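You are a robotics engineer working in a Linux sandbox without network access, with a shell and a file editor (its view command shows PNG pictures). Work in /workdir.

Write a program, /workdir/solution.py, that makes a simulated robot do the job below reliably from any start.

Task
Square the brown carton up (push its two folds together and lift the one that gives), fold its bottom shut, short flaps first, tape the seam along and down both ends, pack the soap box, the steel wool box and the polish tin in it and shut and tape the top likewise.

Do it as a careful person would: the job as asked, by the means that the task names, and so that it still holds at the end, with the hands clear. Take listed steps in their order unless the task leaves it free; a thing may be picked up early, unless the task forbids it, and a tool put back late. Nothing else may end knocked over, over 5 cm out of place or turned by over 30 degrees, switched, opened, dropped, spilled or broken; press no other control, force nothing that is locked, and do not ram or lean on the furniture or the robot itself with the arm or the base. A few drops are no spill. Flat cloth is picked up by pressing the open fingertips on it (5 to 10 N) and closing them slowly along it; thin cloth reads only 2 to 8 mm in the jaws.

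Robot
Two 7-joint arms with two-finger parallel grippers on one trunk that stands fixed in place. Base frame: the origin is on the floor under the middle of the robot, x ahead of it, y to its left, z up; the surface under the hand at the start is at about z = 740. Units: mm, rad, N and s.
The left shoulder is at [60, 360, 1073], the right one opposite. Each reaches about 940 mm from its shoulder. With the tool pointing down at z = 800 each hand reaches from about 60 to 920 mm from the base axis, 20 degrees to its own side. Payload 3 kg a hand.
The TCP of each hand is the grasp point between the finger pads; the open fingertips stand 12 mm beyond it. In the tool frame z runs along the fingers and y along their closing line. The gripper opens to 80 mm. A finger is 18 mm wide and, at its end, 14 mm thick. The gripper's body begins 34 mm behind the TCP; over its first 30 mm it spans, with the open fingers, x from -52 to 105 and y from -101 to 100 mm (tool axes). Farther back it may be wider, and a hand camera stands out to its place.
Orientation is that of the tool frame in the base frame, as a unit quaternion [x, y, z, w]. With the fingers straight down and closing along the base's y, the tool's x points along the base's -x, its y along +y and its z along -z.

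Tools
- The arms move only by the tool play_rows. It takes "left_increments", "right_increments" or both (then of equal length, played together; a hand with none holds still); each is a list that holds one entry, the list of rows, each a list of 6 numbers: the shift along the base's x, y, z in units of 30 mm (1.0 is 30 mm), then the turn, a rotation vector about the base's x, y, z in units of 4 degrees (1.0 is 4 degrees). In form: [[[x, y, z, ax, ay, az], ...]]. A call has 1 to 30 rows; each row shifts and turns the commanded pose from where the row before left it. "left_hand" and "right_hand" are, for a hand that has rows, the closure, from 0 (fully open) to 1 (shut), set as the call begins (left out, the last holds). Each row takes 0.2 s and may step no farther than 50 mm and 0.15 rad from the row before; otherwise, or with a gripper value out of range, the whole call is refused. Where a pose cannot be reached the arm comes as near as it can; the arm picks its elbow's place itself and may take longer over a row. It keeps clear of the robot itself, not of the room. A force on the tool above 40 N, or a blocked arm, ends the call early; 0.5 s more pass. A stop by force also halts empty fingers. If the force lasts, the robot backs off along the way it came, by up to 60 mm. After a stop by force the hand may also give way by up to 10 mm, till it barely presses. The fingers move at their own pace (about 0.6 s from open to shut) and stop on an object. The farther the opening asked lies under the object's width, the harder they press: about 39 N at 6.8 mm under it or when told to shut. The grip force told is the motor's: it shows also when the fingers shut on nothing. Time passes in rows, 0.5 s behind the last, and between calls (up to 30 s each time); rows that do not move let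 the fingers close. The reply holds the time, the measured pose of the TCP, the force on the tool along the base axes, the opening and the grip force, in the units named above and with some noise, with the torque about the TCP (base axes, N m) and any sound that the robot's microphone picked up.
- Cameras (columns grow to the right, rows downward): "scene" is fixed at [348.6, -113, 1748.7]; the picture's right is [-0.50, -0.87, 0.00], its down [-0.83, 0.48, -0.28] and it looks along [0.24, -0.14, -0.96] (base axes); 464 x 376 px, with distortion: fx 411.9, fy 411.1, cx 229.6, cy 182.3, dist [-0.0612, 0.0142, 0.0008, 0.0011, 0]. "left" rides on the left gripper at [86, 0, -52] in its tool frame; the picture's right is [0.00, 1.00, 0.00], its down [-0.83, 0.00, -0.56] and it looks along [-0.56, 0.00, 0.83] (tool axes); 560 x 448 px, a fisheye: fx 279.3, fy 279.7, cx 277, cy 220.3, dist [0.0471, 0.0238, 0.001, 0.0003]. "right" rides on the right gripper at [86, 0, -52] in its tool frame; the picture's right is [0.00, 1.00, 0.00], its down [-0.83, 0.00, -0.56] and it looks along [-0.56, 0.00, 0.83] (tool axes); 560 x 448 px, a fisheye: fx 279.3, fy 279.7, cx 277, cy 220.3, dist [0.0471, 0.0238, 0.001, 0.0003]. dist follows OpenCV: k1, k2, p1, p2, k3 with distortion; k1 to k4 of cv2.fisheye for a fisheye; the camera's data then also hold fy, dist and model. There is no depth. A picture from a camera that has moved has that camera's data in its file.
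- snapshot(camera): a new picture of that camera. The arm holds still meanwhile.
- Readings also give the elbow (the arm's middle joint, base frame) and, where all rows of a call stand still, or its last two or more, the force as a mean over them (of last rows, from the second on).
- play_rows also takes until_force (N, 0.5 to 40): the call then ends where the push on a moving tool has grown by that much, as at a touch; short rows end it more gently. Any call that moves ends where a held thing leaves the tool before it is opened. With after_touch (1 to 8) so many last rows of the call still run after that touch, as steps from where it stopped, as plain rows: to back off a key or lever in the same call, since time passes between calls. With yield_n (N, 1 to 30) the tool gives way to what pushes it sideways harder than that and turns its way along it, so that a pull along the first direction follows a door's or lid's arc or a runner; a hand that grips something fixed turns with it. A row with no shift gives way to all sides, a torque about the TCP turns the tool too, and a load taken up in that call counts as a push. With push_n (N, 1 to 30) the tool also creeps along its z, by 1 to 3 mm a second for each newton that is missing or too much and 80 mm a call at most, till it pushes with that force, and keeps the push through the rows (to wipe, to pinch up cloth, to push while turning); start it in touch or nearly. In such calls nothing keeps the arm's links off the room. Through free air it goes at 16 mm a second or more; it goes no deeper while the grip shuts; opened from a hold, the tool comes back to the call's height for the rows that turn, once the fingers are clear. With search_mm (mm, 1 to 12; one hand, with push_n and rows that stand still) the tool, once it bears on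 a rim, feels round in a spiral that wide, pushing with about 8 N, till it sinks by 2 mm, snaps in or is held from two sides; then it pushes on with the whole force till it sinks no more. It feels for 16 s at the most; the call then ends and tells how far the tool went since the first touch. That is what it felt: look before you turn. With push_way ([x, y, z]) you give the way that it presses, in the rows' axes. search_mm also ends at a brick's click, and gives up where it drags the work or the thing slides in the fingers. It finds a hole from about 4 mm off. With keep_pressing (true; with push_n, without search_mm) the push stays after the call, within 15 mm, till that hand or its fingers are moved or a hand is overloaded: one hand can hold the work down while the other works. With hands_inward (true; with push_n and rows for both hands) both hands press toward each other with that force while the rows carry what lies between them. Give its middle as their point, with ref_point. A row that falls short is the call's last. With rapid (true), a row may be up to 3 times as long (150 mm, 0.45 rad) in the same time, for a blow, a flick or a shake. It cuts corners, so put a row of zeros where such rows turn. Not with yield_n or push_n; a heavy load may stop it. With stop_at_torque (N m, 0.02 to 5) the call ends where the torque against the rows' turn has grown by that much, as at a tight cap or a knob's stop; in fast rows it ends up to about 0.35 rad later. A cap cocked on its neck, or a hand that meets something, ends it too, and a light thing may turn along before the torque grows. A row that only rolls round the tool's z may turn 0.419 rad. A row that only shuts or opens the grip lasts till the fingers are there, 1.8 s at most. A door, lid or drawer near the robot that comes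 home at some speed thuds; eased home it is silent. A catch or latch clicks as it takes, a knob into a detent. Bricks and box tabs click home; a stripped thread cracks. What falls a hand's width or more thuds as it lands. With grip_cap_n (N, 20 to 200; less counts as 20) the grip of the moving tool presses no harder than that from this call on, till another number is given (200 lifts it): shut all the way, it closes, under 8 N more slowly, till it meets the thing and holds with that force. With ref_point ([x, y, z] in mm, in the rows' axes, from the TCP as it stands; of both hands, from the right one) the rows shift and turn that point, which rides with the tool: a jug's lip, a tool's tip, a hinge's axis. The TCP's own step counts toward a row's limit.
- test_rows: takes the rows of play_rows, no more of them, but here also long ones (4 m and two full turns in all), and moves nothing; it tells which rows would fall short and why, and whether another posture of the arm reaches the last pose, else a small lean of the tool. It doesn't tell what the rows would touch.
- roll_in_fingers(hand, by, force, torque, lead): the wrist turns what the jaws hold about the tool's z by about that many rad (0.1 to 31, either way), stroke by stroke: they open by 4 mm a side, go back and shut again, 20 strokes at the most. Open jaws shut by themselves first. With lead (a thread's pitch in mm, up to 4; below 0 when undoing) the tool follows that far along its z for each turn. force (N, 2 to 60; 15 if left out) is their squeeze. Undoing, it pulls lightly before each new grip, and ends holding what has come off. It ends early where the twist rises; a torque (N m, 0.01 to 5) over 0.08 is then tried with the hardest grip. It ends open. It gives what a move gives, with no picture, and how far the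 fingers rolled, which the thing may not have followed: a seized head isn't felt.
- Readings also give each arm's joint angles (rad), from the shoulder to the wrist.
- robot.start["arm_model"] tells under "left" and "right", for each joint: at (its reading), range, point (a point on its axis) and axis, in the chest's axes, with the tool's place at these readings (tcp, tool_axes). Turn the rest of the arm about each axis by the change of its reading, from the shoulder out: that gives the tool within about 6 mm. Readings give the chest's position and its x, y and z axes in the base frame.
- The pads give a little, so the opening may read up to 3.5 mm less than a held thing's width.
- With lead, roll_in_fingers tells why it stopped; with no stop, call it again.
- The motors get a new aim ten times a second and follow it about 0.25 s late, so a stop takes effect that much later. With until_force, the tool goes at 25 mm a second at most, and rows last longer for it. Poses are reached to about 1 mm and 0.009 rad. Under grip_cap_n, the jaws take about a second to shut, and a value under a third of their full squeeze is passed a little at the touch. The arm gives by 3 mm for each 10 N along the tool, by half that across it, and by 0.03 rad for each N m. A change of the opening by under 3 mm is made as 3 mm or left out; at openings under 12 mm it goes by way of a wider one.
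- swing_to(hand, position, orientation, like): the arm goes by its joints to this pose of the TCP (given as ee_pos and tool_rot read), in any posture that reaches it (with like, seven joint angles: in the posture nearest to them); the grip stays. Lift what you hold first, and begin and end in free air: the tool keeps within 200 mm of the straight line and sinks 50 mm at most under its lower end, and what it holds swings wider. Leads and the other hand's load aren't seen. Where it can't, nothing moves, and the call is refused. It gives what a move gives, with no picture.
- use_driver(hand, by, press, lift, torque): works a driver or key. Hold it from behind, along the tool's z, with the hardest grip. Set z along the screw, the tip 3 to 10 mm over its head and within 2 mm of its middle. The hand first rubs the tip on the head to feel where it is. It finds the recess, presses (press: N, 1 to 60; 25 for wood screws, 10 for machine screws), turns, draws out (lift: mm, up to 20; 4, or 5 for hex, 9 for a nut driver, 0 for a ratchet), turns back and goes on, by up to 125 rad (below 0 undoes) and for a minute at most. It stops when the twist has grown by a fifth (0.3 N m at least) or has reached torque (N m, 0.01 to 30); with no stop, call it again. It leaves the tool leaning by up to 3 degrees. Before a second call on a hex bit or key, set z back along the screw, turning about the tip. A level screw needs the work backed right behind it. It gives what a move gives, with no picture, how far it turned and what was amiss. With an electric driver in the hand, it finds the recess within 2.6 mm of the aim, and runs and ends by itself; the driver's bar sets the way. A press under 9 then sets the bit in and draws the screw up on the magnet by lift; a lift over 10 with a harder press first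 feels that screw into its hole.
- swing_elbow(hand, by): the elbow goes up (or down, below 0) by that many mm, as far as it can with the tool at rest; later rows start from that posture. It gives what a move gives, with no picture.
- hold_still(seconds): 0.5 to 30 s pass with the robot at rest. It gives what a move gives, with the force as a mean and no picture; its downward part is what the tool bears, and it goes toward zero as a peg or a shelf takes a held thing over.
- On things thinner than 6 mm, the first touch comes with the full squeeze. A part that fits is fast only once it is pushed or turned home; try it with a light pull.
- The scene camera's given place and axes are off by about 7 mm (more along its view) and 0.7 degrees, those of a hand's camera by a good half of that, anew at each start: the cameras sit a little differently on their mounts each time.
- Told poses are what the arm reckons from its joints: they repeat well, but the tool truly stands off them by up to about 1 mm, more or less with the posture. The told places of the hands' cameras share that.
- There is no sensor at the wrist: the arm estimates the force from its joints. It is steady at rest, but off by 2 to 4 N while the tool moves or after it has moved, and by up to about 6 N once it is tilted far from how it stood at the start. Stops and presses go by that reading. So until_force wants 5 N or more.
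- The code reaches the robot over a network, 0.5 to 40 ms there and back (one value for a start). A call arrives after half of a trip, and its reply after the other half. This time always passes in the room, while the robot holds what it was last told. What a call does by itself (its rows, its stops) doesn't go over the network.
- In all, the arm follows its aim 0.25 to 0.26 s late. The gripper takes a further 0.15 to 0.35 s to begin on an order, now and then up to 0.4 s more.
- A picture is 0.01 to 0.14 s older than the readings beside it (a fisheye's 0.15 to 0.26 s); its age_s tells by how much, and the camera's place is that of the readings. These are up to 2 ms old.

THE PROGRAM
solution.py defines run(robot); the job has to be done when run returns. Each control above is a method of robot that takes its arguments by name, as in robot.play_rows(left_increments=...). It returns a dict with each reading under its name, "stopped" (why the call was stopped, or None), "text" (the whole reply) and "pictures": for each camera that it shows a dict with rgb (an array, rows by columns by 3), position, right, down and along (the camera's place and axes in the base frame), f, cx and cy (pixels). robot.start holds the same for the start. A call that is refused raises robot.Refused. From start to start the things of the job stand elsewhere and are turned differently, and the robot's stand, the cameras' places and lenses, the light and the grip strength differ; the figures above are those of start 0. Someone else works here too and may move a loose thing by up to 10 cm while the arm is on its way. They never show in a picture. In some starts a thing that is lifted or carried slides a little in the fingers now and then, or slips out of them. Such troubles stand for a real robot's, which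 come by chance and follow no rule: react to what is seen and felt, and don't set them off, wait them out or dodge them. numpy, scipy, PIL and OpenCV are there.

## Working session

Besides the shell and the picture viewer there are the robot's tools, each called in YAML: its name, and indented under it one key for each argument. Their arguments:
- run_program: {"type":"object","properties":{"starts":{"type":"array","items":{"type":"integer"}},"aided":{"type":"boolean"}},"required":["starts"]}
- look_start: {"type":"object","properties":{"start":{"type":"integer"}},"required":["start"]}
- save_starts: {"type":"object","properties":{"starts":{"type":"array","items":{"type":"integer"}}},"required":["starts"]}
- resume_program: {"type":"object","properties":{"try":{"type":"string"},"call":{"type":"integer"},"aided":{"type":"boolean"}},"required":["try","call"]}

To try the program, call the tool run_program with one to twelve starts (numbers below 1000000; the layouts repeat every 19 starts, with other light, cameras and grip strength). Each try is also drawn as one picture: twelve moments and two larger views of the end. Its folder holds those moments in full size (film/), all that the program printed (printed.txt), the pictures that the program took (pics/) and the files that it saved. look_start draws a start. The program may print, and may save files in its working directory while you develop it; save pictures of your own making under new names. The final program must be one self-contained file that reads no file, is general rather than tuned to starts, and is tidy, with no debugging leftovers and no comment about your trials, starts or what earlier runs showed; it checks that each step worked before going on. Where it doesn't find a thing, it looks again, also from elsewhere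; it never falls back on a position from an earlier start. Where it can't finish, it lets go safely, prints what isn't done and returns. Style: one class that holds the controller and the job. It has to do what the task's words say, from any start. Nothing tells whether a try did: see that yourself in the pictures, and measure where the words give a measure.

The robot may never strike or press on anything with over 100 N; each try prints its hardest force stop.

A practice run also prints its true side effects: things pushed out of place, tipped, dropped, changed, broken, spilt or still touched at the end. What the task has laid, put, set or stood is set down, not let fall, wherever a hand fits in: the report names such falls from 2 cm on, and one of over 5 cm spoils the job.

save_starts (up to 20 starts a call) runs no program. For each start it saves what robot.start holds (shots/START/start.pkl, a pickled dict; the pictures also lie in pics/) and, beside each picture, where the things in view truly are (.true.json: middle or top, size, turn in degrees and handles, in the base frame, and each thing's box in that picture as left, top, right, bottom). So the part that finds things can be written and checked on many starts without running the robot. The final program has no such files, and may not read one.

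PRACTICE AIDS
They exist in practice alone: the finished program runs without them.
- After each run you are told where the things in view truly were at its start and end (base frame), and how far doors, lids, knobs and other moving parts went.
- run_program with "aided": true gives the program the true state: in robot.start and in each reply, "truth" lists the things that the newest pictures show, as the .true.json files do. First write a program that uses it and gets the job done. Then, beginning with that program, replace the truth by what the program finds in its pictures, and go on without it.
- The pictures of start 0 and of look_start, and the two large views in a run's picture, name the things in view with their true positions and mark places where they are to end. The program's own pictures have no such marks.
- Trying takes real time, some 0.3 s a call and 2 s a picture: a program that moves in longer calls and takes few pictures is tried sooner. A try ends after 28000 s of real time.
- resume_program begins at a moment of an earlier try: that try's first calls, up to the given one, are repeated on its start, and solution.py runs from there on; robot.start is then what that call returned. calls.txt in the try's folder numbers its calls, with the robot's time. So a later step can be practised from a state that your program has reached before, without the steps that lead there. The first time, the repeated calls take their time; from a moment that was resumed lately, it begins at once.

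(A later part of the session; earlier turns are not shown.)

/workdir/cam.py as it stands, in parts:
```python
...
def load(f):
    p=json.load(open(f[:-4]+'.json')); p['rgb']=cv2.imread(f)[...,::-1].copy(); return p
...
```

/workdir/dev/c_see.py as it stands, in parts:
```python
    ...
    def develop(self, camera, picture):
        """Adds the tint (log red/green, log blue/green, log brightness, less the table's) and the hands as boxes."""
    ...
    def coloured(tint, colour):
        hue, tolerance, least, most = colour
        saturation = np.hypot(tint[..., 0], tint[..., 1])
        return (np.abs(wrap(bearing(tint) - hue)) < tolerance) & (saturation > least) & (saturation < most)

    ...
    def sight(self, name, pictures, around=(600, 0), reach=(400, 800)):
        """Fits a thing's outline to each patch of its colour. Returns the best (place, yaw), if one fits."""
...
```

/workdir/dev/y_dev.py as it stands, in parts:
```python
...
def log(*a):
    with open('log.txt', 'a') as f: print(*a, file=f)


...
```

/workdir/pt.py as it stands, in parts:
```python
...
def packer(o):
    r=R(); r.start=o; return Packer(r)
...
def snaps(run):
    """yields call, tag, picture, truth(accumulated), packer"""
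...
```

run_program:
  starts: [18,11,7,3]
  aided: true

```text
start 18: the program ran to its end; ended at 114 s after 70 calls; force stops 0; side effects: none; picture: runs/032_start18/film.png
truly, at the start (base frame, mm): brown carton middle [421.0, -221.0, 742.0], turned -76.0 degrees; soap box middle [525.0, 120.0, 757.0], turned -98.0 degrees; brown carton inside top [378.0, -232.0, 818.0], turned -76.0 degrees; steel wool box middle [493.0, -12.0, 760.0], turned -25.0 degrees; polish tin middle [337.0, 95.0, 756.0], turned 177.0 degrees; brown carton back wall middle [457.0, -367.0, 751.0], turned to 178.0 degrees (shut 90.0, open 0.0); brown carton left wall middle [413.0, -187.0, 748.0], turned to 2.0 degrees (shut 90.0, open 0.0); brown carton front top flap middle [507.0, -200.0, 742.0], turned to 0.0 degrees (shut 90.0, open 0.0); brown carton back top flap middle [543.0, -346.0, 751.0], turned to 0.0 degrees (shut 90.0, open 0.0); brown carton left top flap middle [495.0, -167.0, 748.0], turned to 0.0 degrees (shut 90.0, open 0.0); brown carton front bottom flap middle [335.0, -242.0, 742.0], turned to 0.0 degrees (shut 90.0, open 0.0); brown carton back bottom flap middle [370.0, -388.0, 751.0], turned to 0.0 degrees (shut 90.0, open 0.0); brown carton left bottom flap middle [330.0, -207.0, 748.0], turned to 0.0 degrees (shut 90.0, open 0.0); orange cloth middle [713.0, 230.0, 766.0], its own corners [[787.0, 193.0, 743.0], [703.0, 278.0, 743.0], [615.0, 285.0, 743.0], [712.0, 106.0, 743.0]], 28% lying open; red tape gun middle [524.0, -536.0, 769.0], turned 10.0 degrees; carton leaflet middle [780.0, -136.0, 873.0], turned -85.0 degrees
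truly, at the end (base frame, mm): brown carton middle [505.0, 3.0, 742.0], turned -89.0 degrees; soap box middle [443.0, 353.0, 757.0], turned 1.0 degrees; brown carton inside top [460.0, 2.0, 818.0], turned -89.0 degrees; steel wool box middle [573.0, 353.0, 760.0], turned 0.0 degrees; polish tin middle [687.0, 373.0, 756.0], turned -142.0 degrees; brown carton back bottom flap middle [419.0, -149.0, 751.0], turned to 0.0 degrees (shut 90.0, open 0.0); brown carton back wall middle [508.0, -147.0, 751.0], turned to 178.0 degrees (shut 90.0, open 0.0); brown carton left bottom flap middle [419.0, 36.0, 748.0], turned to 0.0 degrees (shut 90.0, open 0.0); brown carton left wall middle [504.0, 38.0, 748.0], turned to 2.0 degrees (shut 90.0, open 0.0); brown carton front bottom flap middle [416.0, 1.0, 742.0], turned to 0.1 degrees (shut 90.0, open 0.0); brown carton back top flap middle [597.0, -145.0, 751.0], turned to 0.0 degrees (shut 90.0, open 0.0); brown carton left top flap middle [589.0, 40.0, 748.0], turned to 0.2 degrees (shut 90.0, open 0.0); brown carton front top flap middle [593.0, 5.0, 742.0], turned to 0.1 degrees (shut 90.0, open 0.0); orange cloth middle [713.0, 230.0, 766.0], its own corners [[787.0, 193.0, 743.0], [703.0, 278.0, 743.0], [615.0, 285.0, 743.0], [712.0, 106.0, 743.0]], 28% lying open; carton leaflet middle [780.0, -136.0, 873.0], turned -85.0 degrees
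truly, parts that move: brown carton back wall turns from 90 (shut) to 0 (open) degrees: 178 at the start, 178 to 178 on the way, 178 at the end; brown carton left wall turns from 90 (shut) to 0 (open) degrees: 2 at the start, 2 to 2 on the way, 2 at the end; brown carton front top flap turns from 90 (shut) to 0 (open) degrees: 0 at the start, 0 to 0.1 on the way, 0.1 at the end; brown carton back top flap turns from 90 (shut) to 0 (open) degrees: 0 at the start, 0 to 0 on the way, 0 at the end; brown carton left top flap turns from 90 (shut) to 0 (open) degrees: 0 at the start, 0 to 0.2 on the way, 0.2 at the end; brown carton front bottom flap turns from 90 (shut) to 0 (open) degrees: 0 at the start, 0 to 0.1 on the way, 0.1 at the end; brown carton back bottom flap turns from 90 (shut) to 0 (open) degrees: 0 at the start, 0 to 0 on the way, 0 at the end; brown carton left bottom flap turns from 90 (shut) to 0 (open) degrees: 0 at the start, 0 to 0 on the way, 0 at the end

start 11: the program ran to its end; ended at 89 s after 62 calls; force stops 0; side effects: none; picture: runs/032_start11/film.png
truly, at the start (base frame, mm): brown carton middle [660.0, -5.0, 742.0], turned -90.0 degrees; soap box middle [705.0, 173.0, 757.0], turned 142.0 degrees; brown carton inside top [615.0, -5.0, 818.0], turned -90.0 degrees; steel wool box middle [642.0, 293.0, 760.0], turned 139.0 degrees; polish tin middle [545.0, 182.0, 756.0], turned 101.0 degrees; brown carton back bottom flap middle [571.0, -155.0, 751.0], turned to 0.0 degrees (shut 90.0, open 0.0); brown carton back wall middle [660.0, -155.0, 751.0], turned to 178.0 degrees (shut 90.0, open 0.0); brown carton front bottom flap middle [571.0, -5.0, 742.0], turned to 0.0 degrees (shut 90.0, open 0.0);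 brown carton left bottom flap middle [575.0, 30.0, 748.0], turned to 0.0 degrees (shut 90.0, open 0.0); brown carton back top flap middle [749.0, -155.0, 751.0], turned to 0.0 degrees (shut 90.0, open 0.0); brown carton left wall middle [660.0, 30.0, 748.0], turned to 2.0 degrees (shut 90.0, open 0.0); red tape gun middle [724.0, -386.0, 769.0], turned 10.0 degrees; brown carton front top flap middle [749.0, -5.0, 742.0], turned to 0.0 degrees (shut 90.0, open 0.0); brown carton left top flap middle [745.0, 30.0, 748.0], turned to 0.0 degrees (shut 90.0, open 0.0)
truly, at the end (base frame, mm): soap box middle [556.0, 417.0, 757.0], turned -179.0 degrees; brown carton inside top [577.0, 80.0, 818.0], turned -90.0 degrees; steel wool box middle [694.0, 418.0, 760.0], turned 179.0 degrees; polish tin middle [623.0, 517.0, 756.0], turned 141.0 degrees; brown carton left bottom flap middle [536.0, 115.0, 748.0], turned to 0.3 degrees (shut 90.0, open 0.0); brown carton back bottom flap middle [533.0, -70.0, 751.0], turned to 0.1 degrees (shut 90.0, open 0.0); brown carton front bottom flap middle [533.0, 80.0, 742.0], turned to 0.1 degrees (shut 90.0, open 0.0); brown carton left wall middle [621.0, 115.0, 748.0], turned to 2.0 degrees (shut 90.0, open 0.0); brown carton back wall middle [622.0, -70.0, 751.0], turned to 178.0 degrees (shut 90.0, open 0.0); brown carton left top flap middle [706.0, 115.0, 748.0], turned to 0.0 degrees (shut 90.0, open 0.0); brown carton back top flap middle [711.0, -70.0, 751.0], turned to 0.0 degrees (shut 90.0, open 0.0); brown carton front top flap middle [710.0, 80.0, 742.0], turned to 0.0 degrees (shut 90.0, open 0.0); red tape gun middle [724.0, -386.0, 769.0], turned 10.0 degrees
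truly, parts that move: brown carton back bottom flap turns from 90 (shut) to 0 (open) degrees: 0 at the start, 0 to 0.1 on the way, 0.1 at the end; brown carton back wall turns from 90 (shut) to 0 (open) degrees: 178 at the start, 178 to 178 on the way, 178 at the end; brown carton front bottom flap turns from 90 (shut) to 0 (open) degrees: 0 at the start, 0 to 0.1 on the way, 0.1 at the end; brown carton left bottom flap turns from 90 (shut) to 0 (open) degrees: 0 at the start, 0 to 0.3 on the way, 0.3 at the end; brown carton back top flap turns from 90 (shut) to 0 (open) degrees: 0 at the start, 0 to 0 on the way, 0 at the end; brown carton left wall turns from 90 (shut) to 0 (open) degrees: 2 at the start, 2 to 2 on the way, 2 at the end; brown carton front top flap turns from 90 (shut) to 0 (open) degrees: 0 at the start, 0 to 0 on the way, 0 at the end; brown carton left top flap turns from 90 (shut) to 0 (open) degrees: 0 at the start, 0 to 0 on the way, 0 at the end

start 7: the program ran to its end; ended at 106 s after 65 calls; force stops 0; side effects: none; picture: runs/032_start7/film.png
truly, at the start (base frame, mm): brown carton middle [596.0, -45.0, 742.0], turned -65.0 degrees; soap box middle [791.0, 126.0, 757.0], turned 63.0 degrees; brown carton inside top [556.0, -64.0, 818.0], turned -65.0 degrees; steel wool box middle [671.0, 261.0, 760.0], turned -85.0 degrees; polish tin middle [499.0, 142.0, 756.0], turned 133.0 degrees; brown carton back bottom flap middle [579.0, -219.0, 751.0], turned to 0.0 degrees (shut 90.0, open 0.0); brown carton back wall middle [659.0, -182.0, 751.0], turned to 178.0 degrees (shut 90.0, open 0.0); red tape gun middle [674.0, -386.0, 769.0], turned 10.0 degrees; brown carton front bottom flap middle [516.0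, -83.0, 742.0], turned to 0.0 degrees (shut 90.0, open 0.0); brown carton back top flap middle [740.0, -144.0, 751.0], turned to 0.0 degrees (shut 90.0, open 0.0); brown carton left bottom flap middle [504.0, -49.0, 748.0], turned to 0.0 degrees (shut 90.0, open 0.0); brown carton left wall middle [581.0, -14.0, 748.0], turned to 2.0 degrees (shut 90.0, open 0.0); brown carton left top flap middle [659.0, 22.0, 748.0], turned to 0.0 degrees (shut 90.0, open 0.0); brown carton front top flap middle [677.0, -8.0, 742.0], turned to 0.0 degrees (shut 90.0, open 0.0)
truly, at the end (base frame, mm): soap box middle [483.0, 401.0, 757.0], turned -175.0 degrees; brown carton inside top [529.0, 57.0, 818.0], turned -93.0 degrees; steel wool box middle [625.0, 403.0, 760.0], turned 0.0 degrees; polish tin middle [503.0, 523.0, 756.0], turned 172.0 degrees; brown carton back bottom flap middle [478.0, -91.0, 751.0], turned to 0.0 degrees (shut 90.0, open 0.0); brown carton left bottom flap middle [491.0, 94.0, 748.0], turned to 0.3 degrees (shut 90.0, open 0.0); brown carton back wall middle [567.0, -95.0, 751.0], turned to 178.0 degrees (shut 90.0, open 0.0); brown carton front bottom flap middle [485.0, 59.0, 742.0], turned to 0.1 degrees (shut 90.0, open 0.0); brown carton left wall middle [575.0, 90.0, 748.0], turned to 2.0 degrees (shut 90.0, open 0.0); brown carton back top flap middle [655.0, -99.0, 751.0], turned to 0.0 degrees (shut 90.0, open 0.0); brown carton left top flap middle [660.0, 86.0, 748.0], turned to 0.0 degrees (shut 90.0, open 0.0); brown carton front top flap middle [662.0, 51.0, 742.0], turned to 0.0 degrees (shut 90.0, open 0.0); red tape gun middle [674.0, -386.0, 769.0], turned 10.0 degrees
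truly, parts that move: brown carton back bottom flap turns from 90 (shut) to 0 (open) degrees: 0 at the start, 0 to 0 on the way, 0 at the end; brown carton back wall turns from 90 (shut) to 0 (open) degrees: 178 at the start, 178 to 178 on the way, 178 at the end; brown carton front bottom flap turns from 90 (shut) to 0 (open) degrees: 0 at the start, 0 to 0.1 on the way, 0.1 at the end; brown carton back top flap turns from 90 (shut) to 0 (open) degrees: 0 at the start, 0 to 0 on the way, 0 at the end; brown carton left bottom flap turns from 90 (shut) to 0 (open) degrees: 0 at the start, 0 to 0.3 on the way, 0.3 at the end; brown carton left wall turns from 90 (shut) to 0 (open) degrees: 2 at the start, 2 to 2 on the way, 2 at the end; brown carton left top flap turns from 90 (shut) to 0 (open) degrees: 0 at the start, 0 to 0 on the way, 0 at the end; brown carton front top flap turns from 90 (shut) to 0 (open) degrees: 0 at the start, 0 to 0 on the way, 0 at the end

start 3: the program ran to its end; ended at 101 s after 65 calls; force stops 0; side effects: none; picture: runs/032_start3/film.png
truly, at the start (base frame, mm): brown carton middle [498.0, -136.0, 742.0], turned -90.0 degrees; soap box middle [595.0, 85.0, 757.0], turned -90.0 degrees; brown carton inside top [453.0, -136.0, 818.0], turned -90.0 degrees; steel wool box middle [312.0, 101.0, 760.0], turned 78.0 degrees; polish tin middle [562.0, 205.0, 756.0], turned 74.0 degrees; brown carton back top flap middle [586.0, -286.0, 751.0], turned to 0.0 degrees (shut 90.0, open 0.0); brown carton back wall middle [498.0, -286.0, 751.0], turned to 178.0 degrees (shut 90.0, open 0.0); carton leaflet middle [789.0, -180.0, 873.0], turned -90.0 degrees; brown carton front top flap middle [587.0,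 -136.0, 742.0], turned to 0.0 degrees (shut 90.0, open 0.0); brown carton back bottom flap middle [409.0, -286.0, 751.0], turned to 0.0 degrees (shut 90.0, open 0.0); brown carton left top flap middle [583.0, -101.0, 748.0], turned to 0.0 degrees (shut 90.0, open 0.0); brown carton left wall middle [498.0, -101.0, 748.0], turned to 2.0 degrees (shut 90.0, open 0.0); orange cloth middle [713.0, 280.0, 766.0], its own corners [[787.0, 243.0, 743.0], [704.0, 327.0, 743.0], [616.0, 335.0, 743.0], [712.0, 156.0, 743.0]], 28% lying open; brown carton front bottom flap middle [409.0, -136.0, 742.0], turned to 0.0 degrees (shut 90.0, open 0.0); brown carton left bottom flap middle [413.0, -101.0, 748.0], turned to 0.0 degrees (shut 90.0, open 0.0); red tape gun middle [524.0, -486.0, 769.0], turned 10.0 degrees
truly, at the end (base frame, mm): brown carton middle [509.0, 8.0, 742.0], turned -90.0 degrees; soap box middle [441.0, 354.0, 757.0], turned 0.0 degrees; brown carton inside top [464.0, 8.0, 818.0], turned -90.0 degrees; steel wool box middle [556.0, 387.0, 760.0], turned -179.0 degrees; polish tin middle [444.0, 475.0, 756.0], turned 114.0 degrees; brown carton back bottom flap middle [420.0, -142.0, 751.0], turned to 0.0 degrees (shut 90.0, open 0.0); brown carton back wall middle [509.0, -142.0, 751.0], turned to 178.0 degrees (shut 90.0, open 0.0); brown carton left bottom flap middle [424.0, 43.0, 748.0], turned to 0.0 degrees (shut 90.0, open 0.0); brown carton left wall middle [509.0, 43.0, 748.0], turned to 2.0 degrees (shut 90.0, open 0.0); brown carton front bottom flap middle [420.0, 8.0, 742.0], turned to 0.1 degrees (shut 90.0, open 0.0); brown carton back top flap middle [598.0, -142.0, 751.0], turned to 0.0 degrees (shut 90.0, open 0.0); brown carton left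 top flap middle [594.0, 43.0, 748.0], turned to 0.0 degrees (shut 90.0, open 0.0); brown carton front top flap middle [598.0, 8.0, 742.0], turned to 0.1 degrees (shut 90.0, open 0.0); orange cloth middle [713.0, 280.0, 766.0], its own corners [[787.0, 243.0, 743.0], [704.0, 327.0, 743.0], [616.0, 335.0, 743.0], [712.0, 156.0, 743.0]], 28% lying open; carton leaflet middle [789.0, -180.0, 873.0], turned -90.0 degrees; red tape gun middle [524.0, -486.0, 769.0], turned 10.0 degrees
truly, parts that move: brown carton back top flap turns from 90 (shut) to 0 (open) degrees: 0 at the start, 0 to 0 on the way, 0 at the end; brown carton back wall turns from 90 (shut) to 0 (open) degrees: 178 at the start, 178 to 178 on the way, 178 at the end; brown carton front top flap turns from 90 (shut) to 0 (open) degrees: 0 at the start, 0 to 0.1 on the way, 0.1 at the end; brown carton back bottom flap turns from 90 (shut) to 0 (open) degrees: 0 at the start, 0 to 0 on the way, 0 at the end; brown carton left top flap turns from 90 (shut) to 0 (open) degrees: 0 at the start, 0 to 0 on the way, 0 at the end; brown carton left wall turns from 90 (shut) to 0 (open) degrees: 2 at the start, 2 to 2 on the way, 2 at the end; brown carton front bottom flap turns from 90 (shut) to 0 (open) degrees: 0 at the start, 0 to 0.1 on the way, 0.1 at the end; brown carton left bottom flap turns from 90 (shut) to 0 (open) degrees: 0 at the start, 0 to 0 on the way, 0 at the end
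```

```bash
cd /workdir && cat > ll <<'E'
#!/bin/bash
# ll RUN [pattern]  -> key lines of all starts of a run
for d in /workdir/runs/$1_start*; do echo "## ${d##*_start}"; grep -E "${2:-TROUBLE|FAILED|DONE|Error}" $d/log.txt | sed -E 's/ +/ /g; s/\[ /[/g' | cut -c1-${3:-150}; done
E
chmod +x ll; ./ll 032 "TROUBLE|FAILED|spot|measured|mounts|found|Error"
```

```text
## 11
 spot [608.5 10. 740. ] missing set() aside [550. 418.] [686. 418.] [618. 518.]
 found soap box [699.6 176.2] 141 err [-5.4 3.2] -0.7
 found soap box [549.2 417.2] 0 err [-6.8 0.2] -1.0
 found steel wool box [636.2 298.4] 140 err [-5.8 5.4] 1.0
 found steel wool box [687.9 418. ] -0 err [-6.1 0. ] 1.0
 found polish tin [540.9 185.2] 15 err [-4.1 3.2] -0.0
 found polish tin [619.5 516.5] 15 err [-3.5 -0.5] 0.0
 found flat carton [648.8 -84.1] 90 err [-11.2 -4.1] 0.0
FAILED (most recent call last):
KeyError: 'brown carton right wall'
## 18
 spot [512. 10. 740.] missing set() aside [438. 354.] [562. 354.] [682. 374.]
 found soap box [511.5 115.2] 80 err [-13.5 -4.8] -2.0
 found soap box [520.3 125.6] 80 err [-4.7 5.6] -2.0
 found soap box [434.7 356.7] -0 err [-8.3 3.7] -1.0
 found steel wool box [484.9 -4.5] 153 err [-8.1 7.5] -1.9
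 found steel wool box [565. 356.5] 0 err [-8. 3.5] 0.0
 found polish tin [334.8 100.9] 15 err [-2.2 5.9] 0.0
 found polish tin [682.6 376.1] 15 err [-4.4 3.1] -0.0
 found flat carton [442.8 -290.1] 102 err [3.7 3.7] -1.6
FAILED (most recent call last):
KeyError: 'brown carton right wall'
## 3
 spot [512. 10. 740.] missing set() aside [438. 354.] [554. 386.] [442. 474.]
 found soap box [588. 87.] 90 err [-7. 2.] 0.0
 found soap box [437.3 353.5] 0 err [-3.7 -0.5] 0.0
 found steel wool box [310.2 103.2] 76 err [-1.8 2.2] -1.8
 found steel wool box [552.8 386.4] 1 err [-3.2 -0.6] -0.1
 found polish tin [560.5 205.1] 150 err [-1.5 0.1] 0.0
 found polish tin [442.8 474.1] 120 err [-1.2 -0.9] 0.0
 found flat carton [501.6 -210.2] 90 err [3.6 0.8] 0.0
FAILED (most recent call last):
KeyError: 'brown carton right wall'
## 7
 spot [560.5 10. 740. ] missing set() aside [502. 402.] [626. 402.] [506. 522.]
 found soap box [792.6 105.2] 60 err [1.6 -20.8] -3.0
 found soap box [484.7 401.4] 6 err [1.7 0.4] 0.5
 found steel wool box [672.9 260.2] 95 err [1.9 -0.8] -0.3
 found steel wool box [627. 403.7] 0 err [2. 0.7] 0.2
 found polish tin [502.8 140.2] 30 err [3.8 -1.8] 0.0
 found polish tin [506.5 524.4] 120 err [3.5 1.4] -0.0
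 found flat carton [620.9 -118.2] 118 err [-6.8 -5.2] 2.9
FAILED (most recent call last):
KeyError: 'brown carton right wall'
```

```bash
cd /workdir && ls runs/032_start7 | grep snap | head -12 | tr '\n' ' '; cat > t4.py <<'E'
"""t4.py COLOUR cols scale run:call ..."""
from pt import *
ims=[]; cols=int(sys.argv[2]); sc=float(sys.argv[3])
for a in sys.argv[4:]:
    run,k=a.split(':'); o=pickle.load(open(glob.glob('runs/%s/snap_%03d_*'%(run,int(k)))[0],'rb')); (c,q),=o['pictures'].items()
    p=packer(pickle.load(open('shots/0/start.pkl','rb'))); pic=p.develop(c,q)
    m=cv2.resize(p.coloured(pic['tint'],eval(sys.argv[1])).astype(np.uint8)*255,(int(560*sc),int(448*sc)))>127; im=cv2.resize((255*(pic['rgb'][...,::-1]/255.)**0.7).astype(np.uint8),(int(560*sc),int(448*sc)),interpolation=cv2.INTER_AREA)
    im[m^(cv2.erode(m.astype(np.uint8),None)>0)]=(255,0,255); ims.append(im[::-1,::-1] if c!='scene' else im)
while len(ims)%cols: ims.append(ims[0]*0)
cv2.imwrite('v/a.png',np.vstack([np.hstack(ims[i:i+cols]) for i in range(0,len(ims),cols)]))
E
python3 t4.py YELLOW 3 0.75 032_start7:12 032_start18:12 032_start11:12
```

```text
snap_004_left.pkl snap_005_right.pkl snap_007_left.pkl snap_008_right.pkl snap_009_scene.pkl snap_012_left.pkl snap_014_left.pkl snap_015_scene.pkl snap_025_left.pkl snap_028_left.pkl snap_038_left.pkl snap_041_left.pkl 
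```

View /workdir/v/a.png

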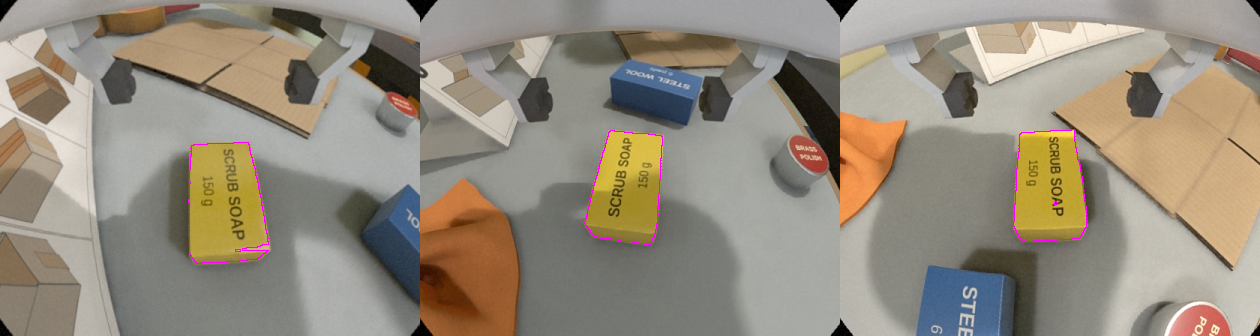

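```bash
cd /workdir && cat > t8.py <<'E'
import pt
from pt import *
ls=pt.least_squares
def spy(*a,**k):
    f=ls(*a,**k); print('   x0',np.array(a[1]),'->',f.x,'misfit %.1f'%np.abs(f.fun).mean(),f.nfev); return f
pt.least_squares=spy
for a in sys.argv[2:]:
    run,k=a.split(':')
    for n,tag,pic,T,p in snaps(run):
        if n==int(k): t=T[{'tape roll':'red tape gun','gun handle':'red tape gun','flat carton':'brown carton'}.get(sys.argv[1],sys.argv[1])]; print(a,t['centre'],t['yaw']); print(p.sight(sys.argv[1],[pic],t['centre'],(300,300)))
E
python3 t8.py "soap box" 032_start7:12 032_start18:12
```

```text
032_start7:12 [791.0, 126.0, 757.0] 63.0
   x0 [711.4 106.8 150. ] -> [791.6 121.9 158. ] misfit 10.1 23
None
032_start18:12 [525.0, 120.0, 757.0] -98.0
   x0 [479.4 109.2 165. ] -> [526.5 126.1 155.6] misfit 9.9 19
None
```

```bash
cd /workdir && ls && cat parts && cat dev/a_head.py dev/b_motion.py
```

```text
__pycache__
cam.py
cs.py
dev
ed.py
ev.py
g.py
ikcmp.py
kin.py
lay.py
legs.py
lg
ll
m1.py
m2.py
mk.sh
mock.py
old
parts
pc.py
pics
pk.py
pq.py
pt.py
pw.py
rol.py
rs
runs
sc2.py
scan.py
sf.py
shots
solution.py
start0
sv.py
t1.py
t2.py
t3.py
t4.py
t5.py
t6.py
t7.py
t8.py
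tab.py
v
a_head b_motion c_see d_job
"""Sets up a flat carton, tapes its bottom, packs three goods in it and tapes its top.

Lengths are in mm and angles in degrees. A pose is a pair (position, rotation matrix) in the base
frame. On the carton, `along` is the way of its long walls and `across` points to the left of that.
"""
import itertools
from collections import namedtuple
from contextlib import suppress

import cv2
import numpy as np
from scipy.optimize import least_squares, minimize
from scipy.spatial.transform import Rotation


def unit(v):
    return np.asarray(v, float) / np.linalg.norm(v)


def sin(deg):
    return np.sin(np.radians(deg))


def cos(deg):
    return np.cos(np.radians(deg))


def wrap(deg, period=360.0):
    return (deg + period / 2) % period - period / 2


def heading(deg):
    return np.array([cos(deg), sin(deg), 0.0])


def bearing(v):
    return np.degrees(np.arctan2(v[..., 1], v[..., 0]))


def turn(axis, deg):
    return Rotation.from_rotvec(unit(axis) * np.radians(deg)).as_matrix()


def ring(radius, height=0.0):
    return np.array([radius * heading(deg) + height * Z for deg in range(0, 360, 10)])


def corners(half, height):
    return np.array(list(itertools.product((-1, 1), repeat=3))) * half + height * Z


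def lattice(xs, ys, z):
    return np.stack(np.meshgrid(xs, ys, [z], indexing='ij'), -1)[:, :, 0].astype(float)


def tool(z, x):
    """The tool's rotation with the fingers along z and the camera on the side of x."""
    z = unit(z)
    x = unit(x - z * np.dot(x, z))
    return np.column_stack([x, np.cross(z, x), z])


def placed(point, rot, offset=(0, 0, 0)):
    """The pose that brings the fingertips' middle, or the tool's point at `offset` from it, to `point`."""
    return point - rot @ (TIP * Z + offset), rot


def shifted(pose, by):
    return pose[0] + by, pose[1]


X, Y, Z = np.eye(3)
TABLE = 740.0
TRIES = 4

# The robot: the side of each hand, how far the fingertips stand beyond the TCP, the arms' best
# posture, and the place and turn of the carton at which both arms get all round it.
HANDS = {'left': 1, 'right': -1}
TIP = 12.0
DOWN = tool(-Z, -X)
ELBOW_UP = [0.55, -0.3, 0.0, 2.45, 0.0, 0.97, -0.2]
HANDY_SPOT, HANDY_YAW = np.array([512.0, 10.0, TABLE]), 12.0
LEAN = 25.0

# The carton: half its inner length and width, its board, the heights of its walls and flaps.
HALF_L, HALF_W, BOARD = 110.0, 75.0, 3.5
LONG_WALL, SHORT_WALL, FLAP = 101.0, 94.0, 76.0
HALF_TUBE = LONG_WALL / 2 + FLAP
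STANCES = {'lying': turn(X, 90), 'bottom up': np.eye(3), 'on end': turn(Y, 90), 'upright': np.eye(3)}

# Its walls are `skew` off square; `flaps` are the bends of the far, near, left and right flap in work.
Carton = namedtuple('Carton', 'centre yaw stance skew flaps')
FLAT, OPEN, SHUT = 88.0, (0, 0, 0, 0), (90, 90, 90, 90)

# The tape gun lying on its side, from under the middle of its roll; x runs from handle to nose.
GUN_HANDLE = np.array([-126.5, -24.0, 29.0])
GUN_GRIP = np.array([-76.0, -24.5, 29.0])
GUN_ROLLER = np.array([103.5, -58.0, 28.0])
HANDLE, ROLLER = 22.0, 12.0

GOODS = {'soap box': (90.0, 50.0, 34.0), 'steel wool box': (100.0, 52.0, 40.0), 'polish tin': (56.0, 56.0, 32.0)}

# Colours as seen against the table: hue, its tolerance, least and greatest saturation.
BROWN, BROWN_OR_TAPE = (-53, 14, 0.24, 0.55), (-56, 18, 0.2, 1.1)
YELLOW, BLUE, RED, GREY = (-82, 10, 0.6, 3), (132, 30, 0.3, 3), (-9, 17, 0.5, 3), (0, 181, -1, 0.14)

# What is found by its colour: the colour, and points that span the part which has it.
LOOKS = {
    'flat carton': (BROWN, corners((HALF_L + HALF_W, HALF_TUBE, 5), 6)),
    'soap box': (YELLOW, corners((45, 25, 17), 17)),
    'steel wool box': (BLUE, corners((50, 26, 20), 20)),
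    'polish tin': (RED, ring(25, 32)),
    'tape roll': (RED, ring(38, 53)),
    'gun handle': (RED, corners((65, 9, 12), 29)),
}

BORDER = np.array([(1, 0, 1), (0, 0, 1), (-1, 0, 1), (-1, 0, 0), (-1, 0, -1), (0, 0, -1), (1, 0, -1), (1, 0, 0)])
ACROSS = np.arange(-14, 15)


class Trouble(Exception):
    """A step did not work."""


class Packer:
    """The controller and the job."""

    def __init__(self, robot):
        self.robot = robot
        self.readings = dict(robot.start)
        self.aim = {hand: self.pose(hand) for hand in HANDS}
        self.mounts = {camera: np.zeros(6) for camera in (*HANDS, 'scene')}
        self.spot = HANDY_SPOT
        self.carton = None
        self.places = {}
        self.aside = {}
        self.held = {}

    # ---------------------------------------------------------------- moving

    def pose(self, hand):
        return (np.array(self.readings[hand + '_ee_pos'], float),
                Rotation.from_quat(self.readings[hand + '_tool_rot']).as_matrix())

    def width(self, hand):
        return self.readings[hand + '_width']

    def call(self, control, aim, **arguments):
        """Runs a control that should bring the hands to `aim`."""
        try:
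            self.readings.update(control(**arguments))
        except self.robot.Refused as refusal:
            raise Trouble(refusal) from None
        if self.readings['stopped'] or 'out of reach' in self.readings['text']:
            self.aim = {hand: self.pose(hand) for hand in HANDS}
            raise Trouble(self.readings['stopped'] or 'a pose was out of reach')
        self.aim.update(aim)

    def play(self, path, grip=None, guard=None):
        """Plays one station a row. Both hands always get rows, so that a resting one keeps its push."""
        for first in range(0, len(path), 30):
            stations = [self.aim, *path[first:first + 30]]
            arguments = {hand + '_hand': float(np.clip(1 - width / 80, 0, 1)) for hand, width in (grip or {}).items()}
            if guard:
                arguments['until_force'] = guard
            for hand in HANDS:
                poses = [station[hand] for station in stations]
                arguments[hand + '_increments'] = [[
                    np.r_[(p1 - p0) / 30, Rotation.from_matrix(r1 @ r0.T).as_rotvec(degrees=True) / 4].tolist()
                    for (p0, r0), (p1, r1) in zip(poses, poses[1:])]]
            self.call(self.robot.play_rows, stations[-1], **arguments)

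    def move(self, *stations, step=45, twist=8.0, rest=1, grip=None, guard=None):
        """Goes through stations ({hand: pose}) at `step` mm and `twist` degrees a row at most.

        `grip` gives new openings. With `guard` it goes slowly, and a touch of that many N is a Trouble.
        """
        path, now = [], dict(self.aim)
        for station in stations:
            legs = {hand: (p - now[hand][0], Rotation.from_matrix(r @ now[hand][1].T).as_rotvec())
                    for hand, (p, r) in {**now, **station}.items()}
            rows = int(max(max(np.linalg.norm(d) / step, np.degrees(np.linalg.norm(w)) / twist)
                           for d, w in legs.values())) + 1
            path += [{hand: (now[hand][0] + d * t, Rotation.from_rotvec(w * t).as_matrix() @ now[hand][1])
                      for hand, (d, w) in legs.items()} for t in np.arange(1, rows + 1) / rows]
            now.update(station)
        self.play(path + [now] * rest, grip, guard)

    def by(self, **shifts):
        """The station that lies at these shifts from the hands' present aims."""
        return {hand: shifted(self.aim[hand], shift) for hand, shift in shifts.items()}

    def grip(self, hand, width):
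        self.move(rest=5, grip={hand: width})

    def wait(self, seconds):
        self.move(rest=5 * seconds)

    def settle(self, hand):
        """Brings the arm back to its elbow-up posture, from which it drifts while it works."""
        position, rot = self.aim[hand]
        self.call(self.robot.swing_to, {}, hand=hand, position=position.tolist(),
                  orientation=Rotation.from_matrix(rot).as_quat().tolist(), like=ELBOW_UP)

    def lookout(self, hand, height, aside=140, inward=40, ahead=-85):
        """A pose from which this hand's camera looks down on the work from the robot's side."""
        return self.spot + [ahead, aside * HANDS[hand], height], turn(Z, -inward * HANDS[hand]) @ DOWN

    def stand_by(self, height, hands=HANDS, **view):
        self.move({hand: self.lookout(hand, height, **view) for hand in hands}, grip={hand: 80 for hand in hands})
        for hand in hands:
            self.settle(hand)
```

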